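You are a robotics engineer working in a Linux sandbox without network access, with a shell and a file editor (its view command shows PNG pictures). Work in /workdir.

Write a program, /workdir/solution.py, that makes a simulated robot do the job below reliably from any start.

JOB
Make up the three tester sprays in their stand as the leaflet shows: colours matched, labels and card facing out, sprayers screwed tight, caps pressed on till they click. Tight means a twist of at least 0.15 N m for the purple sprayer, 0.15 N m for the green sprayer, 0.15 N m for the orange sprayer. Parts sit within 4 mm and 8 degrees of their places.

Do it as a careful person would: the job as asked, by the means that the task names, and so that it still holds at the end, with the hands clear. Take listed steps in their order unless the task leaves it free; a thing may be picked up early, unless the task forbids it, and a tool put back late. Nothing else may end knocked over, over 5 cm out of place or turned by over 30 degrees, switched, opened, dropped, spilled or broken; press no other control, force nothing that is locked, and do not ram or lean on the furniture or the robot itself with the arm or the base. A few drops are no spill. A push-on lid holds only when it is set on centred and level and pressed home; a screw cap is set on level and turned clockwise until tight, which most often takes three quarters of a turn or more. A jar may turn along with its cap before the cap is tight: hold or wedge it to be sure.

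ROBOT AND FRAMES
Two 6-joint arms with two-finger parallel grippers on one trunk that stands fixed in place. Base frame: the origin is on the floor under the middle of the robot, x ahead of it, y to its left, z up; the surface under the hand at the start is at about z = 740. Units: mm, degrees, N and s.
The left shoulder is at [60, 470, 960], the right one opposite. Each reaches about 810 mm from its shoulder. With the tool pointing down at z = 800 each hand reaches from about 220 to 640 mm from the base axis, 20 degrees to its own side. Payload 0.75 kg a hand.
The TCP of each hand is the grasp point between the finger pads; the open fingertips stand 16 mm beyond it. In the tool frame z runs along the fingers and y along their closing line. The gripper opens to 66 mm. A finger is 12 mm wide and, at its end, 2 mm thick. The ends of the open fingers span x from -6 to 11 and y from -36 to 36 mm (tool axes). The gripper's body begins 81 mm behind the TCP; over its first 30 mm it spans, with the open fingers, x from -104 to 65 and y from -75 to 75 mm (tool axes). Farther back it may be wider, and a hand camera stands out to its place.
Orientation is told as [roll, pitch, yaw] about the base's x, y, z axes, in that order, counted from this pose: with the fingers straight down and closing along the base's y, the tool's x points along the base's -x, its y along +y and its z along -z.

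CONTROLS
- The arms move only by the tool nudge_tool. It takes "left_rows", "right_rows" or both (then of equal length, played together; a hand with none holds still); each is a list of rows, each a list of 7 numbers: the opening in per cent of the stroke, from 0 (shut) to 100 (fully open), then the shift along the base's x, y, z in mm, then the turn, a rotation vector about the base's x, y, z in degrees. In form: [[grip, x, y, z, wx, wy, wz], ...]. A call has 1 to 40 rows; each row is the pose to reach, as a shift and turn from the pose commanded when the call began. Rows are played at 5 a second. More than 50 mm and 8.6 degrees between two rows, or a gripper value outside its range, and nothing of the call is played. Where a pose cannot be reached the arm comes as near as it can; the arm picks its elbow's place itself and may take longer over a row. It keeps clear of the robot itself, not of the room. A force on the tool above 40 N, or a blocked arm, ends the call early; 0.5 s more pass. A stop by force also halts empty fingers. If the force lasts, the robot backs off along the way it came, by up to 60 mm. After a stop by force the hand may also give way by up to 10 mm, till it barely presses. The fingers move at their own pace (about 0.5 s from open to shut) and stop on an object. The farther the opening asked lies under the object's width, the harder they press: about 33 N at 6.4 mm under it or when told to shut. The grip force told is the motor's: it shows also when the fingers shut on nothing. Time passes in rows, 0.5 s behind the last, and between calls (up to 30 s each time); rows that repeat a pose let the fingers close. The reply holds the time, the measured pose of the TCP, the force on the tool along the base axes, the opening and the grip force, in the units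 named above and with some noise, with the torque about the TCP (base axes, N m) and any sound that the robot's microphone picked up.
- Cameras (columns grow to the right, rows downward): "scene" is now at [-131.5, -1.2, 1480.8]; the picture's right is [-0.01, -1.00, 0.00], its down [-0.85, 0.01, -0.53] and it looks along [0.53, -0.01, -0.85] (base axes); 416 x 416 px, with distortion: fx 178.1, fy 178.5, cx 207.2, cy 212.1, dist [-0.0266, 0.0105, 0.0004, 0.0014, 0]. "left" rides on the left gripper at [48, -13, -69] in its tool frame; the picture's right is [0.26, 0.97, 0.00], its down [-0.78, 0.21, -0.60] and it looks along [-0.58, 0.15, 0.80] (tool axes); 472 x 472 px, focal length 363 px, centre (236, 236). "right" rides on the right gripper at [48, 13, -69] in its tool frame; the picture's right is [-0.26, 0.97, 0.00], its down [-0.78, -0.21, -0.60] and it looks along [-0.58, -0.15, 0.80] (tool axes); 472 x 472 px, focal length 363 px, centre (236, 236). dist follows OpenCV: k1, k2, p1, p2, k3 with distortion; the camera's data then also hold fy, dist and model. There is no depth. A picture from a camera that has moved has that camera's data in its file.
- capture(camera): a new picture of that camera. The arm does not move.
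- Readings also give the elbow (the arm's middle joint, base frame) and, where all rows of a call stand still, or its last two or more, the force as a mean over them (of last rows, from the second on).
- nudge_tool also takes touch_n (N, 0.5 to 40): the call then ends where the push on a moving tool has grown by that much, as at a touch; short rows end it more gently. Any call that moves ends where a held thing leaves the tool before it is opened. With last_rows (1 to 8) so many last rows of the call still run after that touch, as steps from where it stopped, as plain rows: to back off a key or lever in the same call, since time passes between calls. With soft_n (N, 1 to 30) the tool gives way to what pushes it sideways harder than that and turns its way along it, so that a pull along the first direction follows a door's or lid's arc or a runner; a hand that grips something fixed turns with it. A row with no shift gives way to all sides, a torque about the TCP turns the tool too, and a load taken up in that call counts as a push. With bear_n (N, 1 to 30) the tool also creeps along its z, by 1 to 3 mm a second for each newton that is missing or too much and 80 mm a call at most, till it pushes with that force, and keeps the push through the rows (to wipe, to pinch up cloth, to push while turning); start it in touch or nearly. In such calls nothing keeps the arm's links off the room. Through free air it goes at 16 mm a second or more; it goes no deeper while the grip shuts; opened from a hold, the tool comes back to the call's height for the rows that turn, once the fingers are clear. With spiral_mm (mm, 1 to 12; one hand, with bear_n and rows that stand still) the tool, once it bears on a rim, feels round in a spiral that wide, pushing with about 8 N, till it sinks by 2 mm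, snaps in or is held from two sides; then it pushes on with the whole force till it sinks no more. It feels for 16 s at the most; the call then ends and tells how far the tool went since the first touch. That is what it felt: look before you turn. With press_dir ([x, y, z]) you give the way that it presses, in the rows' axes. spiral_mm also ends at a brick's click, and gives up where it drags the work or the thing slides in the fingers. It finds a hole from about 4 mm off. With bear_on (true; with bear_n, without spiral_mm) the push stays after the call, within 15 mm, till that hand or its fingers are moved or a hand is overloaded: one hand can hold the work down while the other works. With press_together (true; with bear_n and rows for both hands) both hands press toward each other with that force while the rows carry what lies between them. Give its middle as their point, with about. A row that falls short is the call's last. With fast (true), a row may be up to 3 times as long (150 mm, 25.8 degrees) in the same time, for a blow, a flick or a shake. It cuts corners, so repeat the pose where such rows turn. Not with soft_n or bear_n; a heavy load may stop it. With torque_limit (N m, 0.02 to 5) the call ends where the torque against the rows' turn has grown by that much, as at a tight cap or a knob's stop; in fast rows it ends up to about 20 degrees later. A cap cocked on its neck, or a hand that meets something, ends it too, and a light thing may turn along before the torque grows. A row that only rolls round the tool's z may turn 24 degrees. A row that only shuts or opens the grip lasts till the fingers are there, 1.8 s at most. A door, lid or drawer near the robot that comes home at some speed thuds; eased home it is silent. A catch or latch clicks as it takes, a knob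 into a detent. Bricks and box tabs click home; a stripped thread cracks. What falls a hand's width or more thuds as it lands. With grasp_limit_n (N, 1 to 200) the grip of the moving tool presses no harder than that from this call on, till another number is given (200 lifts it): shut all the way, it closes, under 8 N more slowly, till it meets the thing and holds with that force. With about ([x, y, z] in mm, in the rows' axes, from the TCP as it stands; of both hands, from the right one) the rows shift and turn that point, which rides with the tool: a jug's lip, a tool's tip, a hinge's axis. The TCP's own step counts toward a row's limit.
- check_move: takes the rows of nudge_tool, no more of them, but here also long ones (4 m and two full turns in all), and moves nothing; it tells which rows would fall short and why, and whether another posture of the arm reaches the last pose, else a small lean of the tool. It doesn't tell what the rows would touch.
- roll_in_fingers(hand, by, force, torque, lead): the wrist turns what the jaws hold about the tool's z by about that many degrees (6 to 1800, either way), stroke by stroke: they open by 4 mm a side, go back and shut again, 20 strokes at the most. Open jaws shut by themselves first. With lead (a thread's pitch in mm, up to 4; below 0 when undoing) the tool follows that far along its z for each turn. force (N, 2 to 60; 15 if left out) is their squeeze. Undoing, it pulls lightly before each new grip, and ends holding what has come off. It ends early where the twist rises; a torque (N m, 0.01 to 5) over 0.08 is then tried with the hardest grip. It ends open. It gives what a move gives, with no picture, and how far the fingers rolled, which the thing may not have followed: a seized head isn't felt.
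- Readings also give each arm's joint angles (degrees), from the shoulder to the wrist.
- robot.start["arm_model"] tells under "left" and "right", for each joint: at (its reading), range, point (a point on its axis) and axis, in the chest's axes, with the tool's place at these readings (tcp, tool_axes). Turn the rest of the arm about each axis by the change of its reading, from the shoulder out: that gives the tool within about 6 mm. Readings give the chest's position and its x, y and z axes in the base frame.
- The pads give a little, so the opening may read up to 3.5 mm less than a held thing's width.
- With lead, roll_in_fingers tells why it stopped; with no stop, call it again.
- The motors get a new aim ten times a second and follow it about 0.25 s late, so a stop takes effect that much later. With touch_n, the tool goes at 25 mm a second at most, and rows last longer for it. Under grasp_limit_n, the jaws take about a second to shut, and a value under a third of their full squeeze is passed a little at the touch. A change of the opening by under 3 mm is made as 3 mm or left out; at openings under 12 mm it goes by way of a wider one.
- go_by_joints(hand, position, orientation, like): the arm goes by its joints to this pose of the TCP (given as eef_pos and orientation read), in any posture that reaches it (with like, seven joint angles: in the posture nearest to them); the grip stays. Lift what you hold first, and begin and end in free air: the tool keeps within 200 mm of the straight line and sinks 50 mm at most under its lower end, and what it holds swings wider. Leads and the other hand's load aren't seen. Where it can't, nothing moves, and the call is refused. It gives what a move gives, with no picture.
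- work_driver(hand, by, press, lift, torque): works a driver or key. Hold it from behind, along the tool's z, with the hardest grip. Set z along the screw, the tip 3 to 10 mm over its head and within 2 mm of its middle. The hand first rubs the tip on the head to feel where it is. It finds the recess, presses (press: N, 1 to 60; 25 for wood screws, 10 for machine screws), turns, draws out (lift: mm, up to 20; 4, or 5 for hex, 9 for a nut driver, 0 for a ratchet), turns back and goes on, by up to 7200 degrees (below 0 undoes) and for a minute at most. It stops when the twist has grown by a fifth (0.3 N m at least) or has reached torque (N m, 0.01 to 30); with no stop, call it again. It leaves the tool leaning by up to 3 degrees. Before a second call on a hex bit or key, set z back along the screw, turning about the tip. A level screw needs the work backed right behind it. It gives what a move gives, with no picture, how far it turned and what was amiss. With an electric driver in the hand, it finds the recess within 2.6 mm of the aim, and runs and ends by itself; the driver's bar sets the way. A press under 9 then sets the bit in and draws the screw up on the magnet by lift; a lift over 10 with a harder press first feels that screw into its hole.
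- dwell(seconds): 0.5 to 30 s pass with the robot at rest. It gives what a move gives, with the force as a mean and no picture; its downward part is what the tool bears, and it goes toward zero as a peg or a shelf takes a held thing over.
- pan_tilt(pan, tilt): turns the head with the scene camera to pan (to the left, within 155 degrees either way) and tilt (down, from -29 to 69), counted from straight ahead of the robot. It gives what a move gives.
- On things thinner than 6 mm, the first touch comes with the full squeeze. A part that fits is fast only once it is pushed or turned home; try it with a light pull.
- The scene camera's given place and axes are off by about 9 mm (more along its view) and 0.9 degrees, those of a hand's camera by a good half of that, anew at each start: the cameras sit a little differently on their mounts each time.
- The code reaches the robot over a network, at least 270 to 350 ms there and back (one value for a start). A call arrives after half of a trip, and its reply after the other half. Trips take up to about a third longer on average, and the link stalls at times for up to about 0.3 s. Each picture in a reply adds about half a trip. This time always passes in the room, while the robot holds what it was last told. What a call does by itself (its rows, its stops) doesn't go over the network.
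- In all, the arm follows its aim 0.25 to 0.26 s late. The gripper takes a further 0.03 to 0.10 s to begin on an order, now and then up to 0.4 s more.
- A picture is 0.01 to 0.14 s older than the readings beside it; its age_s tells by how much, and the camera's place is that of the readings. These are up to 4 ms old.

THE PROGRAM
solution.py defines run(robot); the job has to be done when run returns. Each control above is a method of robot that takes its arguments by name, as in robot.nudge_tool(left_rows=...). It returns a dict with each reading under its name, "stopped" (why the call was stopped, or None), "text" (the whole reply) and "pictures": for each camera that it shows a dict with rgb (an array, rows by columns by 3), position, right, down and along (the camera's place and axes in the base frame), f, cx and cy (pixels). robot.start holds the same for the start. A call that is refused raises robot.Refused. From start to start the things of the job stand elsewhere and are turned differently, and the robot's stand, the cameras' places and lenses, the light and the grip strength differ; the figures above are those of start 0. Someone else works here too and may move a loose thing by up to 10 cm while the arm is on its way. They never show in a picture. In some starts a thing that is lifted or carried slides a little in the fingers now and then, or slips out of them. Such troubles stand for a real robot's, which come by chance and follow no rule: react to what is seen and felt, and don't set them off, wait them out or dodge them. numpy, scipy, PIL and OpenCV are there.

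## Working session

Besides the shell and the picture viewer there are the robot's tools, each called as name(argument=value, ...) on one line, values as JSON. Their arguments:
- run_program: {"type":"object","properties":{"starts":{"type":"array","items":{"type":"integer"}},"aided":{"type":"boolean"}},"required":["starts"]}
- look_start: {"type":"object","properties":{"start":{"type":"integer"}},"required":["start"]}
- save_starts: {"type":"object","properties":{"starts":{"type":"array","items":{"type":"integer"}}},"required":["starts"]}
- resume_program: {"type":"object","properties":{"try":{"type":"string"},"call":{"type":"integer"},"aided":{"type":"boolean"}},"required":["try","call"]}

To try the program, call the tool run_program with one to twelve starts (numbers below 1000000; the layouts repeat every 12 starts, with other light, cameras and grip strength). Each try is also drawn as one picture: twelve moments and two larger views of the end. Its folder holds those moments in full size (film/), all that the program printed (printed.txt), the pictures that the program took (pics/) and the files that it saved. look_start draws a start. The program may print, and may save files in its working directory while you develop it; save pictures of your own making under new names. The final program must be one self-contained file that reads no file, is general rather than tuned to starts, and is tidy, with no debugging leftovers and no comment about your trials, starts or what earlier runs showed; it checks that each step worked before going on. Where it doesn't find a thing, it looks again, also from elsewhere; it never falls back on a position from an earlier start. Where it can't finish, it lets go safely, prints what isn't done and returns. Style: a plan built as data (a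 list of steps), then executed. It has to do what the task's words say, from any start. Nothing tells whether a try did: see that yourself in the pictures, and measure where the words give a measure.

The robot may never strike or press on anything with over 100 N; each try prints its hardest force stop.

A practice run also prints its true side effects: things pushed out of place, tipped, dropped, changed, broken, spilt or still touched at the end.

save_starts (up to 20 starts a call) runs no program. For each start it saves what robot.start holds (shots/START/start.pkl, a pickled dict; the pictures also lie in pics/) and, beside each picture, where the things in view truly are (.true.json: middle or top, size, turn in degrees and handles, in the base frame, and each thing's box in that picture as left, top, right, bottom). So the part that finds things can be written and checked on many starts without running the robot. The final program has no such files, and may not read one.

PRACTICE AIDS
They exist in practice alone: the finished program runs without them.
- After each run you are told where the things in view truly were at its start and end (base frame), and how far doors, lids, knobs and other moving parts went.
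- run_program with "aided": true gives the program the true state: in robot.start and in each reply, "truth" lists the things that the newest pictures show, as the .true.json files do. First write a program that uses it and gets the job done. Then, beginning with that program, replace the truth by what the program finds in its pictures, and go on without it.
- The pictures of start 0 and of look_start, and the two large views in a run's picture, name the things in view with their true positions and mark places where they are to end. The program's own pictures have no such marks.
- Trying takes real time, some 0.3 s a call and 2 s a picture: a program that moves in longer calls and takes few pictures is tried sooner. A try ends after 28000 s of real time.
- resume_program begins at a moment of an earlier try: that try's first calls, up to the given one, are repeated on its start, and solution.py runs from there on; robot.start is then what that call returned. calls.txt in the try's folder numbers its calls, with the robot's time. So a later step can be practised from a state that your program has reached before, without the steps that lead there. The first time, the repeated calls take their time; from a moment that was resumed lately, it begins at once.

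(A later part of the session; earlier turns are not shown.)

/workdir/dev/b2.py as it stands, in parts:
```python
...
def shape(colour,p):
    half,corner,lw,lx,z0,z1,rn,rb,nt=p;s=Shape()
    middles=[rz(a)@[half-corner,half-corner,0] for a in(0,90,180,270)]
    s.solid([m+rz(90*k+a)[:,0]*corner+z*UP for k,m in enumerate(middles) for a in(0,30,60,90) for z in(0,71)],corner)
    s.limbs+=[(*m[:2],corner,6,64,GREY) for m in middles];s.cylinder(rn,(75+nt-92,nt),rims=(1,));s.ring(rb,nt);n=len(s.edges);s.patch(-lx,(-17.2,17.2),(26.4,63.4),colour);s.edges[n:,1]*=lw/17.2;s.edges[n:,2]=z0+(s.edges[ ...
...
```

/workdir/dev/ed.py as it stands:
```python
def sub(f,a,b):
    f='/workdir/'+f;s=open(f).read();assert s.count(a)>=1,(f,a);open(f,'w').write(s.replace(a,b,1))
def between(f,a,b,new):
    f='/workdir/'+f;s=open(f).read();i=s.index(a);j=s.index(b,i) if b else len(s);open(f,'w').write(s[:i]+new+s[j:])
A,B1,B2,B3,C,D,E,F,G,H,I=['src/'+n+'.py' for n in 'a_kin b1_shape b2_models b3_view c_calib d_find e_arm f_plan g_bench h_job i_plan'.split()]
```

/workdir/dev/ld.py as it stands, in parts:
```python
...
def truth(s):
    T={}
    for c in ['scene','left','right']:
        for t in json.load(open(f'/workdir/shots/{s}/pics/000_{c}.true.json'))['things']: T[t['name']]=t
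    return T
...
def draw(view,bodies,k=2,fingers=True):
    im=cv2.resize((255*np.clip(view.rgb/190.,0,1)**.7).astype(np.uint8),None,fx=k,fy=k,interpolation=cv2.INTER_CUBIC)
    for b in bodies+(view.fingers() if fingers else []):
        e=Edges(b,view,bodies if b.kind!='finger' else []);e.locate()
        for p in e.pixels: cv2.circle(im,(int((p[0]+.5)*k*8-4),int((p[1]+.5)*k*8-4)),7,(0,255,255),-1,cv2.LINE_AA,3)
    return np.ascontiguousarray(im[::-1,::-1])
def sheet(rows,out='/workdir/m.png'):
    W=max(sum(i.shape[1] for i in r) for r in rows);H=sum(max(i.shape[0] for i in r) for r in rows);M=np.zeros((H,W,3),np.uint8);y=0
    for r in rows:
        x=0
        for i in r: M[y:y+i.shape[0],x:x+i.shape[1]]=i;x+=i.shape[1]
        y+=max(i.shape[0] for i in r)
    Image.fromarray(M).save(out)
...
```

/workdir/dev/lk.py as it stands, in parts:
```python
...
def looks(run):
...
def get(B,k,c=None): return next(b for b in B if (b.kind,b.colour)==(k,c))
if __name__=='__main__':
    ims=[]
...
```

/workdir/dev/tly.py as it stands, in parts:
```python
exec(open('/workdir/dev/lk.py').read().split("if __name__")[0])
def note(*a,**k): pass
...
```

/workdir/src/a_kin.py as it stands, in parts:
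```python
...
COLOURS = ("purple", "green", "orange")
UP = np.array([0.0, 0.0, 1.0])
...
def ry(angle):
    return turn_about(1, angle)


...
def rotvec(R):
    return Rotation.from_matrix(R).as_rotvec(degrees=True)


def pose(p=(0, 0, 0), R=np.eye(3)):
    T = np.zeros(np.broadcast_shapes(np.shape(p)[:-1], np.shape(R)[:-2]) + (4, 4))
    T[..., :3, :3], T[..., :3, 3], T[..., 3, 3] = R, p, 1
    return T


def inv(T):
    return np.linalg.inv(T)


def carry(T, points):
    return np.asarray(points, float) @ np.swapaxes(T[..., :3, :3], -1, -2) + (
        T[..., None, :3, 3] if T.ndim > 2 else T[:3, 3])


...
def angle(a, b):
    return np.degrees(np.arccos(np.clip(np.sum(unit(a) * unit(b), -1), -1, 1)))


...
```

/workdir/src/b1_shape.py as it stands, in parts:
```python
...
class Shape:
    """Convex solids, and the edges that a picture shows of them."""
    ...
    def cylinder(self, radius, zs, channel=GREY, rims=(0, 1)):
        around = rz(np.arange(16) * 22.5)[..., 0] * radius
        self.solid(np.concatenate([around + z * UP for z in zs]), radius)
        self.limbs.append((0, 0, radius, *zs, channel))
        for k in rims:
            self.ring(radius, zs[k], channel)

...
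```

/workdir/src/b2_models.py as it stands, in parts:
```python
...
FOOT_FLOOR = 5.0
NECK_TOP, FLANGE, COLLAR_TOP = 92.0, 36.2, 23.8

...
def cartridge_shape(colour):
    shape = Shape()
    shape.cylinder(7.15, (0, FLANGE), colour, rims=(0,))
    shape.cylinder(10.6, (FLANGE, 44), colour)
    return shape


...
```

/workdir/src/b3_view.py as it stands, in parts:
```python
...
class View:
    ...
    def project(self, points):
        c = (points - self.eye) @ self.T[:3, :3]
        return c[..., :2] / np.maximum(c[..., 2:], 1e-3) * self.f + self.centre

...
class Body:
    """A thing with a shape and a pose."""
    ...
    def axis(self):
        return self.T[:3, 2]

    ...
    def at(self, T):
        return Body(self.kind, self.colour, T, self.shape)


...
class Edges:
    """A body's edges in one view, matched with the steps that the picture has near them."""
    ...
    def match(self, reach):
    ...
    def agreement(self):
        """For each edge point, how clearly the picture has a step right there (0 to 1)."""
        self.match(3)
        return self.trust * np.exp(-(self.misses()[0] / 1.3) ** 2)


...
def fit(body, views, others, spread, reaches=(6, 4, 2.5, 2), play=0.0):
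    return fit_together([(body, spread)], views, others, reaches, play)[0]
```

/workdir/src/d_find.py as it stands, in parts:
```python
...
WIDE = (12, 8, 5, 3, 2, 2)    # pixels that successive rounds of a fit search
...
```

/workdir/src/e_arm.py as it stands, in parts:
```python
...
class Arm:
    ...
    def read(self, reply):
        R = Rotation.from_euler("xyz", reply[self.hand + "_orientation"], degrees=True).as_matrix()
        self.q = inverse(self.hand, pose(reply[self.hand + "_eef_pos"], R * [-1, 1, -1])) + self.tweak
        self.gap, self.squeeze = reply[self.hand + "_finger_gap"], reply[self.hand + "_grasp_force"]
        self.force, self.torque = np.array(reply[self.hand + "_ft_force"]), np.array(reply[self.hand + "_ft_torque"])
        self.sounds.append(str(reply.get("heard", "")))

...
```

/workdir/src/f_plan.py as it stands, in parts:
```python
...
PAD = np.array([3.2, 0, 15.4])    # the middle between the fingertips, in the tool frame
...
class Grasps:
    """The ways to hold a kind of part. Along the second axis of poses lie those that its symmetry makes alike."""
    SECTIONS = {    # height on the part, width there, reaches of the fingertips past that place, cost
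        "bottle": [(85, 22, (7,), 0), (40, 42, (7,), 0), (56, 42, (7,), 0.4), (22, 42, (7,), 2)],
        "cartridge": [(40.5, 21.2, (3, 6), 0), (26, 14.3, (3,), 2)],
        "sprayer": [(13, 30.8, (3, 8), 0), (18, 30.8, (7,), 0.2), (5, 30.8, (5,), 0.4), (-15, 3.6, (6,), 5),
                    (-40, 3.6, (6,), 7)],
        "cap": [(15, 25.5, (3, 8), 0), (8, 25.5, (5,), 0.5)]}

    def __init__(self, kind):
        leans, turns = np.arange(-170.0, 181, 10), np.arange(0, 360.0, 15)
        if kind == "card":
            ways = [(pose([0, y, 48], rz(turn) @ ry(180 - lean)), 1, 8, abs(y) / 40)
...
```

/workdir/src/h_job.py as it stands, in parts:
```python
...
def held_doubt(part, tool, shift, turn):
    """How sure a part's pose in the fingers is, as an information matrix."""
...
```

```bash
cd /workdir && awk -F'[][]' '$2>=338 && $2<=530' runs/020_start88/out.txt | cut -c1-260 | head -70
```

```text
[338] put green cartridge score=0.87 off=[0.9 0.5 1.7] lean=0.15 TRUE mine-[-0.8 -6.5  1.5] tilt 0/0.1 yaw -143
[338] route orange cartridge cost=14.36 hand=right lean=90.00 to=[ 498.2 -141.5  801.8]
[344] approach orange cartridge score=0.71 moved=[-0.3 -0.6  0.4 -0.1 -0.4  1. ] TRUE mine-[-4.5 -7.7  1.2] tilt 85/85.3 yaw -97
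[351] measure orange cartridge k=0 score=0.69 both=0 moved=[ 2.1  0.1 -5.9 -0.2  4.3 -1. ] shift=[0. 0. 0.] gap=20.70 TRUE mine-[-6.7 -6.6  5.5] tilt 85/89.7 yaw -94
[357] measure orange cartridge k=0 score=0.60 both=[0.52, 0.72] moved=[ 1.3  0.3 -0.8  0.2 -2.4 -0.1] shift=[-0.5 -2.6 -0.5] gap=20.70 TRUE mine-[ -3.9 -13.7  -4.7] tilt 4/2.4 yaw 31
[363] measure orange cartridge k=0 score=0.57 both=[0.47, 0.66] moved=[ 0.8 -0.6  2.6  0.7 -7.4 -1.7] shift=[-0.5  0.4  3.3] gap=20.70 TRUE mine-[ -3.4 -13.9  -5.4] tilt 2/7.3 yaw 31
[368] down  height=32.20 off=[ 0.9 -0.4  1.4] force=[-2.5 -1.2  1.6]
[369] down  height=26.20 off=[2.6 0.6 3.2] force=[-3.2 -0.7  1.3]
[370] down  height=16.63 off=[ 4.4  1.9 11.7] force=[-3.  -1.7  8.1]
[373] measure orange cartridge k=0 score=0.54 both=[0.48, 0.63] moved=[-0.5  1.   1.  -0.4 -1.7  1.4] shift=[-0.2 -0.1  4.7] gap=20.70 TRUE mine-[ -3.4 -13.5  -4.2] tilt 6/2.3 yaw 31
[379] measure orange cartridge k=0 score=0.55 both=[0.42, 0.58] moved=[-0.1  0.   0.7 -0.2 -0.5  0.2] shift=[-0.3 -0.9  5.7] gap=20.70 TRUE mine-[ -4.  -13.1  -3.8] tilt 7/0.6 yaw 31
[384] down  height=26.32 off=[0.4 0.8 1.3] force=[-2.  -0.2  0. ]
[385] down  height=20.32 off=[1.7 1.2 6.5] force=[-0.6  0.   5.2]
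[388] measure orange cartridge k=1 score=0.56 both=[0.43, 0.61] moved=[ 0.2  0.1 -1.4  1.1  2.8  0.2] shift=[-0.2  1.3  4. ] gap=20.70 TRUE mine-[ -3.9 -13.3  -3.5] tilt 7/2.5 yaw 31
[394] measure orange cartridge k=0 score=0.54 both=[0.47, 0.62] moved=[-0.5 -0.2  1.8  0.2 -3.9 -0.5] shift=[-0.2 -0.5  4.2] gap=20.70 TRUE mine-[ -2.9 -12.7  -3.6] tilt 5/3.8 yaw 31
[399] down  height=24.84 off=[ 1.2 -0.5  2.3] force=[-0.7 -0.5  2. ]
[400] down  height=18.84 off=[ 0.3 -0.5 -0.6] force=[-3.1 -1.3  1.4]
[401] down  height=8.17 off=[-0.5 -0.4 -0. ] force=[-2.2 -0.2  1.5]
[402] down  height=-2.50 off=[-0.3 -0.4  0.3] force=[-2.6 -0.7  2.1]
[404] measure orange cartridge k=1 score=0.63 both=[0.6, 0.73] moved=[-4.2 -1.2  3.   0.7  9.   0.4] shift=[1.  4.8 0.5] gap=20.70 TRUE mine-[-2.5 -6.8 -0.3] tilt 9/8.9 yaw 31
[404] seated orange cartridge miss=[ 0.1 -2.5  5.7] TRUE mine-[-2.5 -6.8 -0.3] tilt 9/8.9 yaw 31
[407] measure orange cartridge k=0 score=0.64 both=[0.59, 0.69] moved=[ 0.2  1.3 -0.9  0.   0.7  1.4] shift=[0.4 0.3 1.5] gap=20.70 TRUE mine-[-3.  -7.5 -0.2] tilt 9/9.9 yaw 31
[413] measure orange cartridge k=0 score=0.63 both=[0.56, 0.69] moved=[ 3.7  0.6 -7.2 -0.2  2.8  0.1] shift=[ 0.3 -0.2  2.3] gap=20.70 TRUE mine-[ -3.4 -13.1  -3.6] tilt 1/2.8 yaw 31
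[416] down  height=32.20 off=[-0.6  0.1 -0.7] force=[-2.1 -0.2  1.8]
[417] down  height=26.20 off=[0.8 0.7 3.3] force=[-3.3 -1.7  4.6]
[418] down  height=16.63 off=[ 4.1  2.1 12.4] force=[-3.7 -1.  11.2]
[421] measure orange cartridge k=0 score=0.63 both=[0.57, 0.67] moved=[-0.3  1.3 -1.1  0.1  1.4  1.8] shift=[-0.5  0.5  2.4] gap=20.70 TRUE mine-[ -3.4 -13.4  -4.2] tilt 3/2.2 yaw 31
[427] measure orange cartridge k=0 score=0.61 both=[0.55, 0.61] moved=[ 0.  -0.  -0.2 -0.   0.7  0.1] shift=[-0.5  1.1  2.3] gap=20.70 TRUE mine-[ -2.9 -12.6  -4.6] tilt 4/0.5 yaw 31
[428] down  height=27.08 off=[-0.4 -0.   1.8] force=[-3.4 -1.4  2.7]
[429] down  height=21.08 off=[0.5 0.5 7.3] force=[-3.5 -0.3  5.5]
[432] measure orange cartridge k=0 score=0.61 both=[0.55, 0.63] moved=[-0.1 -0.   0.2 -0.  -0.1 -0. ] shift=[0.2 1.2 1.6] gap=20.70 TRUE mine-[ -2.8 -12.8  -4.8] tilt 4/0.2 yaw 30
[435] measure orange cartridge k=0 score=0.59 both=[0.52, 0.65] moved=[ 1.8 -0.3  2.5  0.8 -9.2 -1.2] shift=[-0.1  1.4  3. ] gap=20.70 TRUE mine-[ -3.2 -13.6  -6.9] tilt 4/9.1 yaw 31
[440] down  height=26.40 off=[0.2 0.2 2. ] force=[-2.3 -0.8  1.5]
[441] down  height=20.40 off=[2.2 1.7 7.8] force=[-4.1 -1.5  6.2]
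[444] measure orange cartridge k=0 score=0.55 both=[0.48, 0.67] moved=[-0.7 -0.4  1.6  0.2 -2.7 -0.6] shift=[-0.6 -0.2  4.5] gap=20.70 TRUE mine-[ -2.9 -13.8  -5. ] tilt 5/2.7 yaw 30
[450] measure orange cartridge k=0 score=0.55 both=[0.44, 0.68] moved=[ 0.   0.  -0.3 -0.1  0.8  0.2] shift=[-0.6  0.5  4.1] gap=20.70 TRUE mine-[ -3.7 -13.9  -4.9] tilt 8/0.7 yaw 30
[455] down  height=26.17 off=[1.6 0.8 2. ] force=[-2.9 -0.3  2.3]
[456] down  height=20.17 off=[1.1 1.1 7.6] force=[-0.3 -0.9  7.2]
[459] measure orange cartridge k=0 score=0.53 both=[0.43, 0.59] moved=[-0.2 -0.2  1.4  0.2 -3.4 -0.5] shift=[-0.4 -0.8  4. ] gap=20.70 TRUE mine-[ -2.9 -14.   -4.2] tilt 7/3.1 yaw 31
[464] measure orange cartridge k=0 score=0.56 both=[0.45, 0.64] moved=[-0.4 -0.1  0.3 -0.1  0.9 -0.1] shift=[-0.1 -0.5  3.1] gap=20.70 TRUE mine-[ -2.9 -13.   -3.6] tilt 10/0.9 yaw 30
[469] down  height=25.74 off=[-0.5 -0.6  1.3] force=[-1.2 -0.2  1.5]
[470] down  height=19.74 off=[-0.7 -0.6  0.1] force=[-0.6 -1.9  1.4]
[471] down  height=8.62 off=[ 0.3 -0.3  0.4] force=[-1.7 -0.2  1. ]
[472] down  height=-2.50 off=[0.8 0.  1.5] force=[-3.  -1.2  2.2]
[474] measure orange cartridge k=2 score=0.84 both=[0.65, 0.64] moved=[-2.7 -0.2 -0.6  0.4 10.9  0.8] shift=[ 0.6  1.6 -0.6] gap=20.70 TRUE mine-[-2.8 -9.8 -1.1] tilt 9/10.7 yaw 30
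[474] seated orange cartridge miss=[ 0. -3.  5.] TRUE mine-[-2.8 -9.8 -1.1] tilt 9/10.7 yaw 30
[477] measure orange cartridge k=0 score=0.63 both=[0.43, 0.69] moved=[ 3.5  0.5 -2.   0.7 -5.9 -0.1] shift=[0.2 0.1 3.6] gap=20.70 TRUE mine-[ -3.9 -14.3  -4.5] tilt 9/5.0 yaw 30
[483] measure orange cartridge k=0 score=0.54 both=[0.47, 0.63] moved=[ 0.1  0.1 -0.1 -0.  -0.4  0.1] shift=[0.4 0.5 4.2] gap=20.70 TRUE mine-[ -3.8 -14.   -4.8] tilt 4/0.6 yaw 30
[486] down  height=32.20 off=[-0.4 -0.5 -1. ] force=[-1.1 -0.8  1.3]
[487] down  height=26.20 off=[-1.  -0.7  1. ] force=[-3.  -0.8  3. ]
[488] down  height=16.63 off=[ 1.5  2.1 10.6] force=[-4.2 -1.7  8.4]
[491] measure orange cartridge k=0 score=0.55 both=[0.48, 0.66] moved=[-0.5 -0.3  1.8  0.3 -3.9 -0.6] shift=[-0.  -0.3  4.7] gap=20.70 TRUE mine-[ -3.  -14.1  -4.6] tilt 5/3.7 yaw 30
[497] measure orange cartridge k=0 score=0.56 both=[0.46, 0.6] moved=[-0.2 -0.3  0.8  0.2 -1.5 -0.5] shift=[-0.2 -0.8  4.1] gap=20.70 TRUE mine-[ -2.9 -13.2  -3.9] tilt 9/1.5 yaw 30
[501] down  height=25.18 off=[-1.  -0.4 -0.6] force=[-0.9 -1.5  1.3]
[502] down  height=19.18 off=[ 0.6 -0.1 -0.3] force=[-1.3 -0.5  1. ]
[503] down  height=8.34 off=[ 0.1 -0.3  0.8] force=[-2.  -0.9  1.7]
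[504] down  height=-2.50 off=[ 0.5 -0.   0.3] force=[-2.8 -0.8  1.6]
[506] measure orange cartridge k=0 score=0.63 both=[0.49, 0.64] moved=[-6.1 -0.2 11.3 -1.1 -8.2  0.7] shift=[0.7 5.4 0.6] gap=20.70 TRUE mine-[-2.8 -5.2 -0.1] tilt 10/8.4 yaw 30
[506] seated orange cartridge miss=[-1.   6.2  5.7] TRUE mine-[-2.8 -5.2 -0.1] tilt 10/8.4 yaw 30
[508] measure orange cartridge k=0 score=0.36 both=0 moved=[ 0.  -0.4 -0.2  0.2  0.3 -0.6] shift=[0. 0. 0.] gap=20.70 TRUE mine-[-2.6 -4.5  0.2] tilt 10/7.9 yaw 30
   [512] stopped: stopped in row 11 (right hand): the held thing left the tool; the commanded pose is now the measured one
   [512] heard thud
[514] lost orange cartridge score=0.07 gap=0.00 TRUE mine-[ 4.6 -0.7 94.8] tilt 85/6.3 yaw 173
```

```bash
cd /workdir && python3 - <<'EOF'
exec(open('/workdir/dev/lk.py').read().split("if __name__")[0])
L=looks('020_start88');print([c for c in L.calls if 340<c<410])
ims=[]
for c in (351,356,357,362,363,404):
    v=L[c];k=L.calls.index(c);B=[Body(*b) for b in L.D['looks'][k+1]['bodies']]
    p=get(v.bodies,'cartridge',2);im=draw(v,[p,get(v.bodies,'bottle',2)],3,False);px=v.project(p.middle);x,y=((471-px)*3).astype(int).clip(220,1416-220)
    im=im[y-220:y+220,x-220:x+220].copy();cv2.putText(im,f'{c} {v.hand}',(5,20),0,.6,(255,255,0),2);ims.append(im)
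sheet([ims[:3],ims[3:]])
EOF
```

```text
[342, 344, 351, 356, 357, 362, 363, 372, 373, 378, 379, 387, 388, 393, 394, 403, 404, 406, 407]
```

View /workdir/m.png

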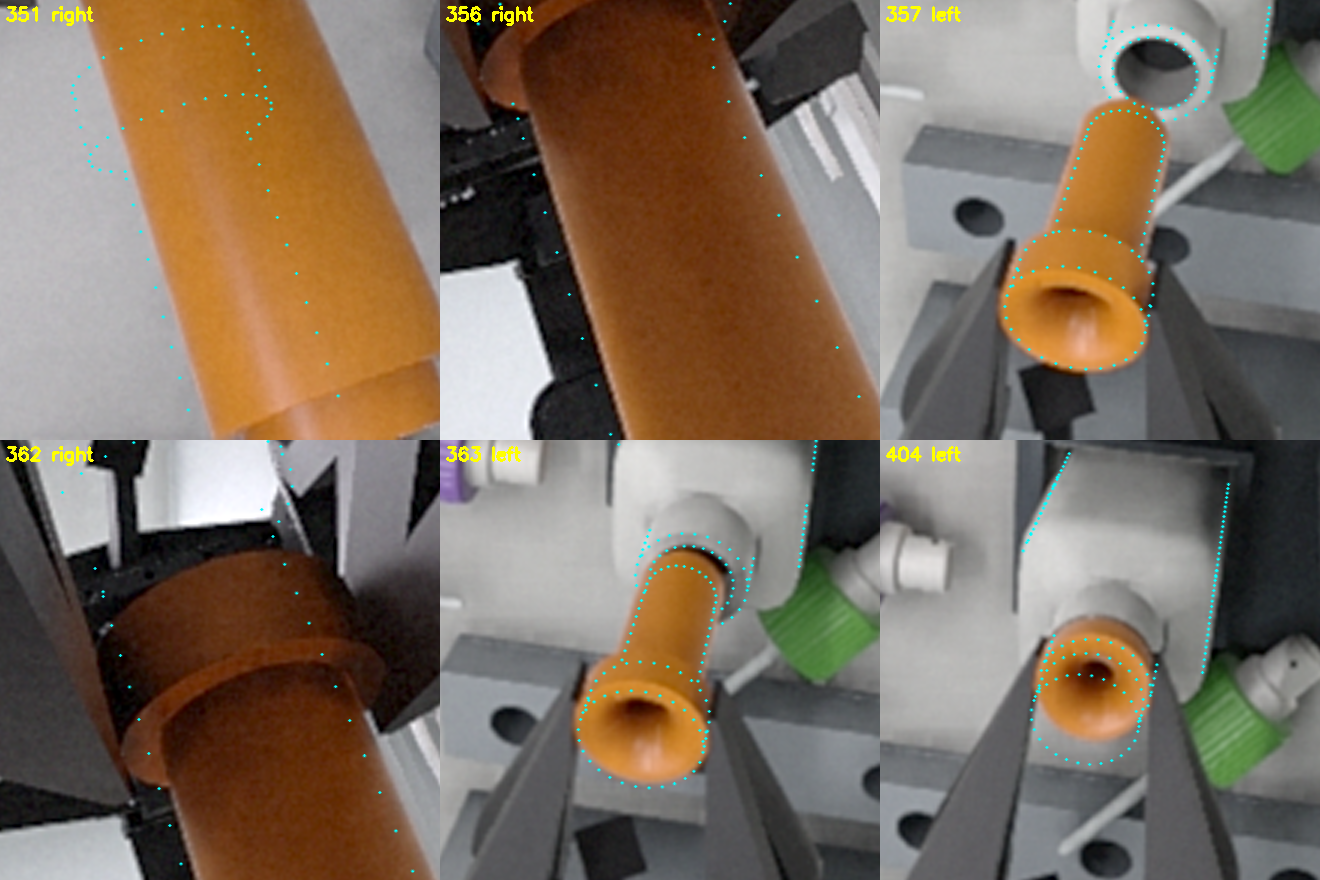

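```bash
cd /workdir && cat > /tmp/t.py <<'EOF'
exec(open('/workdir/dev/lk.py').read().split("if __name__")[0])
L=looks('020_start88')
v0=L[351];k=L.calls.index(351)
post=get([Body(*b) for b in L.D['looks'][k+1]['bodies']],'cartridge',2)
pre=get(v0.bodies,'cartridge',2)
D=L.D;q=None
g_post=inv(post.T)@v0.tool
print('post grasp',carry(g_post,PAD),rotvec(g_post[:3,:3]))
ims=[draw(v0,[post],1,True)]
V=[L[356],L[357]];B=[b for b in V[1].bodies if not(b.kind=='cartridge' and b.colour==2)]
tool=V[0].tool;res=[]
for dz in(-3,0,3,6,9):
  for dx in(-4,0,4):
    for a in(-8,0,8):
        p=post.at(tool@pose([dx,0,dz])@pose(PAD,ry(a))@pose(-PAD)@inv(g_post));s=fit(p,V,B,held_doubt(p,tool,3,5),WIDE,1.2);res.append((s,p,carry(inv(p.T)@tool,PAD)))
res.sort(key=lambda r:-r[0]);t=V[1].truth['cartridge',2]
for s,p,g in res[:12]+res[25:28]: print(round(s,2),g,p.middle-t['centre'],angle(p.axis,UP).round(1),t['tilt'],[round(Edges(p,v,B).agreement().mean(),2) for v in V])
ims+=[draw(V[0],[res[0][1]],1,True),draw(V[0],[post.at(tool@inv(g_post))],1,True)];sheet([ims])
EOF
python3 /tmp/t.py
```

```text
post grasp [ 40.42 103.52 -69.54] [-132.68  120.75    9.49]
0.11 [ 39.94 107.97 -72.65] [ -55.19 -100.54  -82.25] 87.2 4 [np.float64(nan), np.float64(0.09)]
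0.11 [ 40.58 103.82 -70.12] [-54.38 -97.76 -78.78] 87.4 4 [np.float64(nan), np.float64(0.1)]
0.11 [ 40.32 103.98 -73.03] [-54.75 -99.11 -80.12] 88.1 4 [np.float64(nan), np.float64(0.09)]
0.1 [ 41.54  99.5  -64.25] [-53.23 -92.92 -74.32] 87.1 4 [np.float64(nan), np.float64(0.1)]
0.1 [ 40.77  99.88 -73.4 ] [-54.35 -98.2  -77.46] 89.2 4 [np.float64(nan), np.float64(0.1)]
0.1 [ 41.22  99.65 -67.48] [-53.58 -94.6  -75.59] 87.8 4 [np.float64(nan), np.float64(0.1)]
0.1 [ 40.93  99.91 -70.29] [-53.9  -95.63 -77.25] 88.5 4 [np.float64(nan), np.float64(0.09)]
0.1 [ 41.11 105.62 -63.75] [-53.59 -98.97 -74.21] 84.5 4 [np.float64(nan), np.float64(0.09)]
0.09 [ 40.61 104.03 -67.02] [-52.94 -92.51 -81.8 ] 87.8 4 [np.float64(nan), np.float64(0.09)]
0.09 [ 42.28 103.92 -66.65] [ -54.61 -102.4   -71.33] 89.0 4 [np.float64(nan), np.float64(0.09)]
0.08 [ 40.17 107.81 -69.57] [-53.96 -92.03 -87.68] 89.9 4 [np.float64(nan), np.float64(0.08)]
0.03 [ 40.09 107.51 -69.98] [-63.17 -80.51 -91.74] 95.8 4 [np.float64(nan), np.float64(0.03)]
0.02 [ 41.47  98.34 -64.85] [ -57.43 -101.09  -62.13] 81.5 4 [np.float64(nan), np.float64(0.02)]
0.02 [ 40.43 107.77 -63.89] [-63.56 -71.97 -92.62] 96.8 4 [np.float64(nan), np.float64(0.02)]
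0.02 [ 40.54 106.96 -63.05] [-64.28 -80.26 -85.13] 92.1 4 [np.float64(nan), np.float64(0.02)]/tmp/t.py:17: RuntimeWarning: Mean of empty slice.
  for s,p,g in res[:12]+res[25:28]: print(round(s,2),g,p.middle-t['centre'],angle(p.axis,UP).round(1),t['tilt'],[round(Edges(p,v,B).agreement().mean(),2) for v in V])
numpy/_core/_methods.py:144: RuntimeWarning: invalid value encountered in scalar divide
  ret = ret.dtype.type(ret / rcount)
```

View /workdir/m.png

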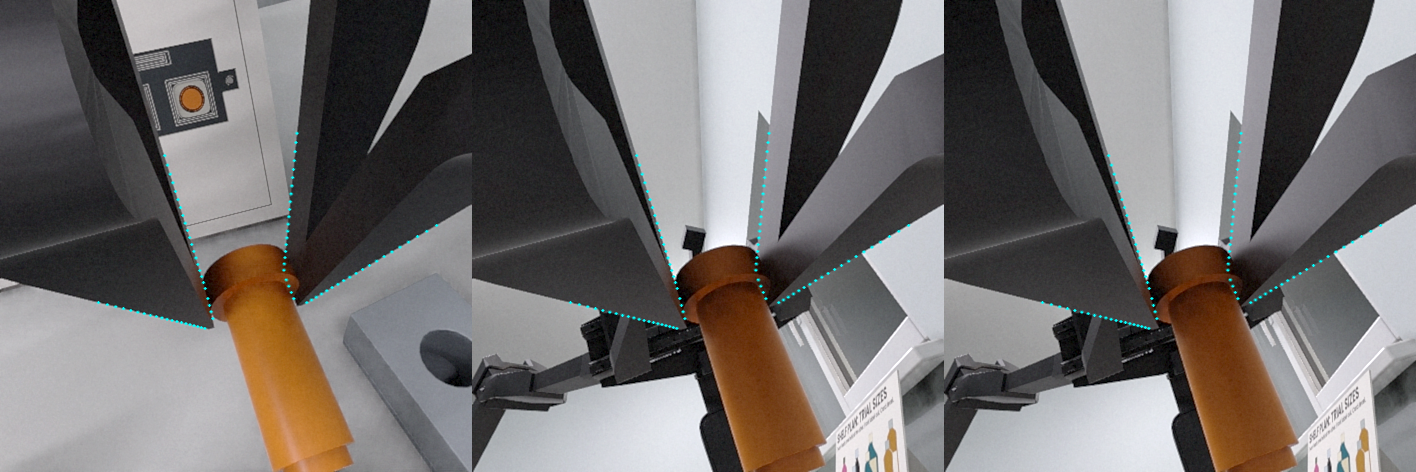

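```bash
cd /workdir && cat > /tmp/t.py <<'EOF'
exec(open('/workdir/dev/lk.py').read().split("if __name__")[0])
L=looks('020_start88')
print(L[342].truth['cartridge',2])
ims=[]
for c,col in((344,2),(344,2),(304,1),(306,1),(267,0),(265,0)):
    c=min(L.calls,key=lambda x:abs(x-c));v=L[c];p=get(v.bodies,'cartridge',col);im=draw(v,[p] if len(ims)!=1 else [],3,False);px=v.project(p.middle);x,y=((471-px)*3).astype(int).clip(220,1416-220)
    im=im[y-220:y+220,x-220:x+220].copy();cv2.putText(im,f'{c} {v.hand}',(5,20),0,.6,(255,255,0),2);ims.append(im)
sheet([ims[:3],ims[3:]])
EOF
python3 /tmp/t.py
```

```text
{'name': 'orange scent cartridge', 'centre': [572.0, -197.0, 749.0], 'size': [22.0, 21.0, 44.0], 'yaw': -97.0, 'tilt': 85, 'foot_top_z': [733.0, 766.0]}
```

View /workdir/m.png

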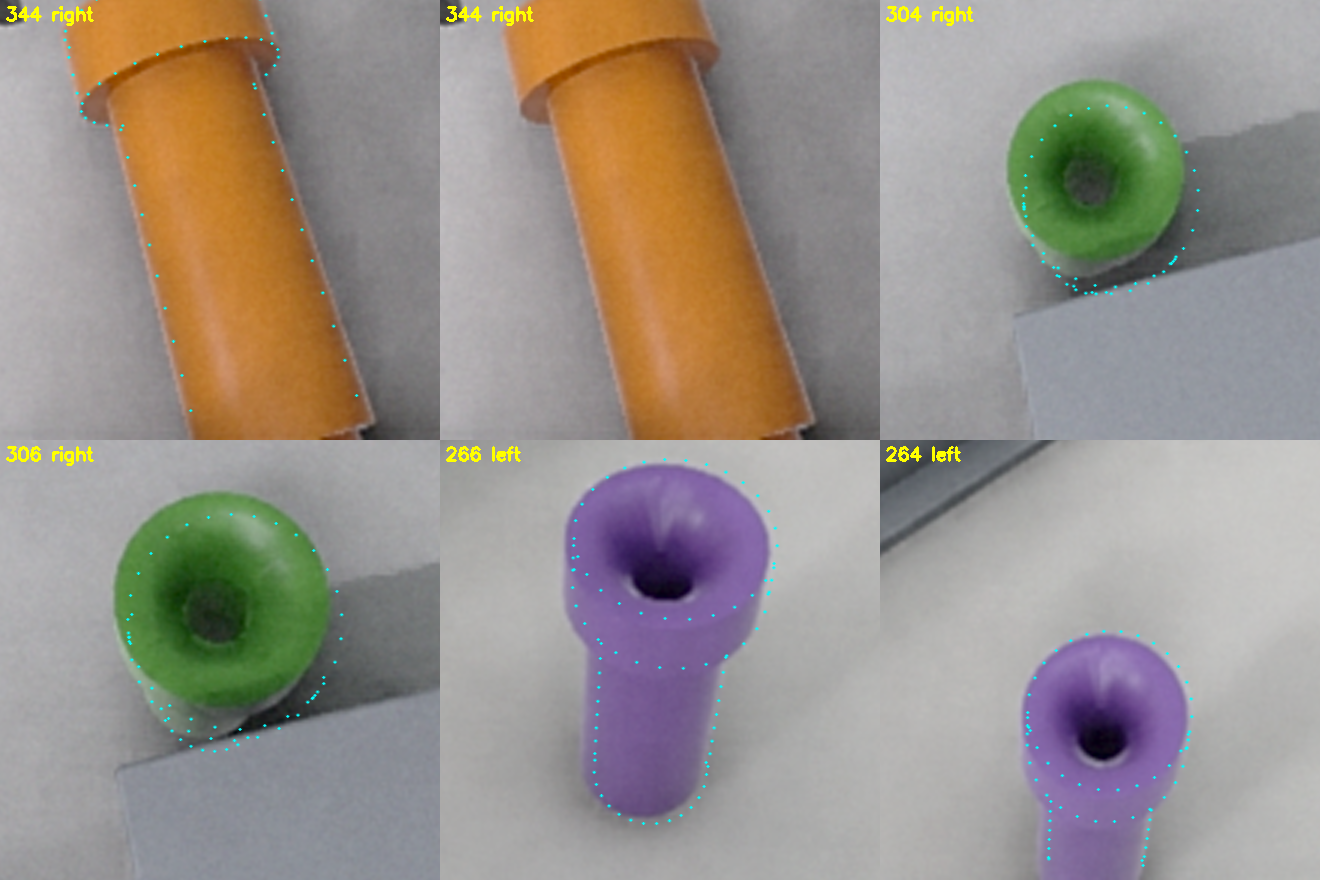

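```bash
cd /workdir && cat > dev/dims.py <<'EOF'
exec(open('/workdir/dev/lk.py').read().split("if __name__")[0])
import re
def groups(kind,runs,word='approach',most=10,test=lambda p:True):
    G=[]
    for run in runs:
        L=looks(run)
        for l in open(f'/workdir/runs/{run}/out.txt'):
            m=re.match(rf'\[(\d+)\] {word} (\w+) {kind} ',l)
            if m and len(G)<most:
                k=L.calls.index(int(m.group(1)));V=[L[c] for c in L.calls[k-1:k+1]];p=get(V[1].bodies,kind,COLOURS.index(m.group(2)))
                if test(p): G.append((V,p,[b for b in V[1].bodies if b is not p]))
    return G
def scan(G,make,x,steps,rounds=2):
    def ev(x,keep=False):
        s=[]
        for V,p,B in G:
            q=Body(p.kind,p.colour,p.T,make(p.colour,*x));s.append(fit(q,V,B,(3,3,3,4,4,4),WIDE if keep else (4,2.5,2),0.3))
            if keep: p.T=q.T
        return np.mean(s)
    x=np.array(x,float);ev(x,True);best=ev(x);print('start',x,round(best,3))
    for r in range(rounds):
        for i,st in enumerate(steps):
            for sg in(1,-1):
                while st:
                    y=x.copy();y[i]+=sg*st/(1+r);s=ev(y)
                    if s<=best+1e-3: break
                    x,best=y,s
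        ev(x,True);best=ev(x);print(x,round(best,3),flush=True)
    return x
EOF
cat > /tmp/t.py <<'EOF'
exec(open('/workdir/dev/dims.py').read())
def make(colour,rt,rp,hp,fl,rf,top):
    s=Shape();s.cylinder(rt,(hp,fl),colour,rims=(0,));s.cylinder(rf,(fl,top),colour);s.cylinder(rp,(0,hp),colour,rims=(0,));return s
R=['020_start88','020_start89','020_start93','019_start76','019_start77','019_start81']
G=groups('cartridge',R,test=lambda p:p.axis[2]<.5,most=7);print(len(G))
G+=groups('cartridge',['020_start84','020_start86'],test=lambda p:p.axis[2]>.5,most=5)
x=scan(G,make,[7.6,6.8,4,36.2,10.6,44],[.2,.3,.8,.4,.2,.4])
ims=[]
for V,p,B in G[:4]+G[-2:]:
    v=V[1];q=Body(p.kind,p.colour,p.T,make(p.colour,*x));im=draw(v,[q],2,False);px=v.project(p.middle);a,y=((471-px)*2).astype(int).clip(220,944-220);ims.append(im[y-220:y+220,a-220:a+220])
sheet([ims[:3],ims[3:]])
EOF
time python3 /tmp/t.py
```

```text
7
start [ 7.6  6.8  4.  36.2 10.6 44. ] 0.726
[ 7.6  5.6  3.2 36.2 10.6 44. ] 0.783
[ 7.6  5.6  2.8 36.  10.5 44. ] 0.791
real	0m25.512s
user	0m24.687s
sys	0m0.554s
```

View /workdir/m.png

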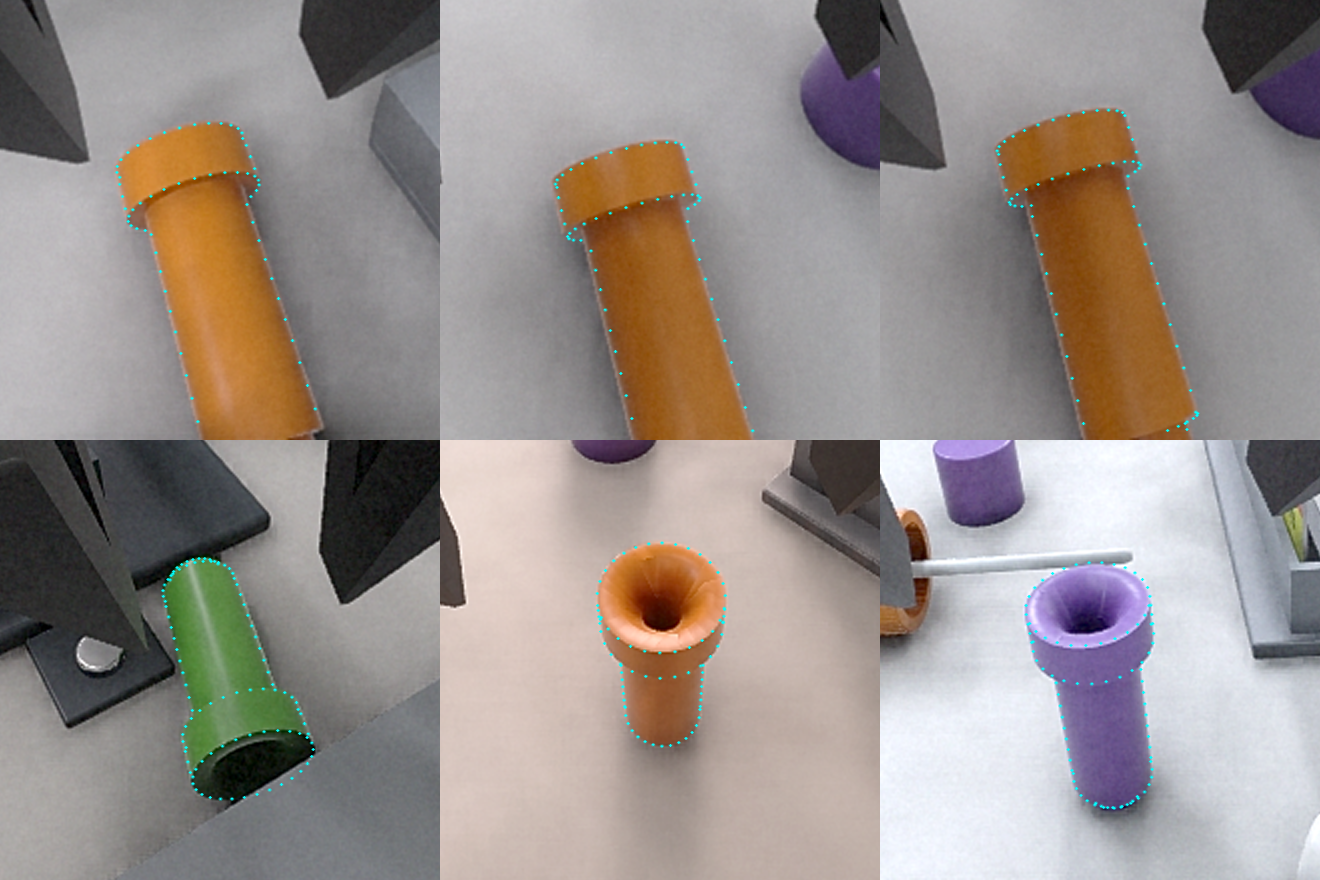

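```bash
cd /workdir && cat > /tmp/p.py <<'EOF'
exec(open('dev/ed.py').read())
sub(B2,"""    shape.cylinder(7.15, (0, FLANGE), colour, rims=(0,))
    shape.cylinder(10.6, (FLANGE, 44), colour)
""","""    shape.cylinder(7.6, (3, FLANGE), colour, rims=(0,))
    shape.cylinder(10.55, (FLANGE, 44), colour)
    shape.cylinder(5.7, (0, 3), colour, rims=(0,))
""")
sub(B2,"92.0, 36.2, 23.8","92.0, 36.0, 23.8")
sub(F,"(26, 14.3, (3,), 2)","(26, 15.2, (3,), 2)")
EOF
python3 /tmp/p.py; cat > /tmp/t.py <<'EOF'
exec(open('/workdir/dev/dims.py').read())
def make(colour,rc,hc,r2,h2,r3,h3,rt,lt):
    s=Shape();s.cylinder(rc,(0,hc),colour);s.cylinder(r2,(hc,h2),rims=(1,));s.cylinder(r3,(h2,h3),rims=(1,));s.cylinder(rt,(-lt,0),rims=());return s
R=['020_start84','020_start85','020_start93']
G=groups('sprayer',R,test=lambda p:p.axis[2]<.5,most=8);print(len(G))
G+=groups('sprayer',['020_start84','020_start86'],test=lambda p:p.axis[2]>.5,most=4)
x=scan(G,make,[15.4,23.8,9.65,30,7,43.4,1.8,57],[.2,.3,.3,.5,.2,.4,.2,0])
ims=[]
for V,p,B in G[:4]+G[-2:]:
    v=V[1];q=Body(p.kind,p.colour,p.T,make(p.colour,*x));im=draw(v,[q],2,False);px=v.project(p.core);a,y=((471-px)*2).astype(int).clip(220,944-220);ims.append(im[y-220:y+220,a-220:a+220])
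def make(colour,r,h):
    s=Shape();s.cylinder(r,(0,h),colour);return s
G=groups('cap',['020_start84','020_start85'],test=lambda p:p.p[2]<800,most=6)
x=scan(G,make,[12.75,25],[.15,.3])
G=G[:1]+groups('cap',['020_start84'],test=lambda p:p.p[2]>800,most=4)[1:3]
for V,p,B in G:
    v=V[1];q=Body(p.kind,p.colour,p.T,make(p.colour,*x));im=draw(v,[q],2,False);px=v.project(p.core);a,y=((471-px)*2).astype(int).clip(220,944-220);ims.append(im[y-220:y+220,a-220:a+220])
sheet([ims[:3],ims[3:6],ims[6:]])
EOF
time python3 /tmp/t.py; awk -F'[][]' '$2>=925 && $2<=1010' runs/020_start84/out.txt | cut -c1-230 | head -30
```

```text
8
start [15.4  23.8   9.65 30.    7.   43.4   1.8  57.  ] 0.62
[15.6  23.5   9.65 30.    7.   43.4   2.   57.  ] 0.657
[15.6  23.5   9.65 29.75  7.   43.4   2.1  57.  ] 0.664
start [12.75 25.  ] 0.586
[13.2 24.4] 0.608
[13.13 24.4 ] 0.61
[929] put green cap score=0.56 off=[-1.6 -0.7  3.4] lean=0.15 TRUE mine-[-2.2  0.6  1.7] tilt 0/0.1 yaw 43
[935] approach green cap score=0.60 moved=[ -1.   -0.5  25.8 179.8  -0.    0.4] TRUE mine-[-3.1  0.1  2.5] tilt 0/179.7 yaw 43
[950] locate green cap score=0.49 TRUE mine-[-0.7  1.1  0.2] tilt 0/1.3 yaw 43
[950] route orange cap cost=6.64 hand=right lean=10.00 to=[ 549.7 -133.5  849.8] TRUE mine-[-0.8  1.6  0.8] tilt 0/1.3 yaw -178
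[954] approach orange cap score=0.38 moved=[-0.3 -0.7  1.9 -0.1 -0.3 -0. ] TRUE mine-[-3.2 54.   2.7] tilt 0/1.0 yaw -179
[972] locate orange cap score=0.00 TRUE mine-[-3.2 54.   2.7] tilt 0/1.0 yaw -179
[983] spotted orange cap  TRUE mine-[-0.8  1.3  1.7] tilt 0/0.3 yaw -179
[990] locate orange cap score=0.84 TRUE mine-[-0.6  1.8  0.7] tilt 0/0.3 yaw -179
[994] approach green cap score=0.65 moved=[ -1.4  -0.6  26.5 179.9  -0.    0.5] TRUE mine-[-2.3  0.3  1.7] tilt 0/179.7 yaw 43
[1009] locate green cap score=0.53 TRUE mine-[-1.5  1.9  0.2] tilt 0/2.0 yaw 43
[1009] route orange cap cost=6.66 hand=right lean=10.00 to=[ 549.7 -133.5  849.8] TRUE mine-[-0.6  1.8  0.7] tilt 0/0.3 yaw -179
real	0m35.094s
user	0m34.420s
sys	0m0.457s
```

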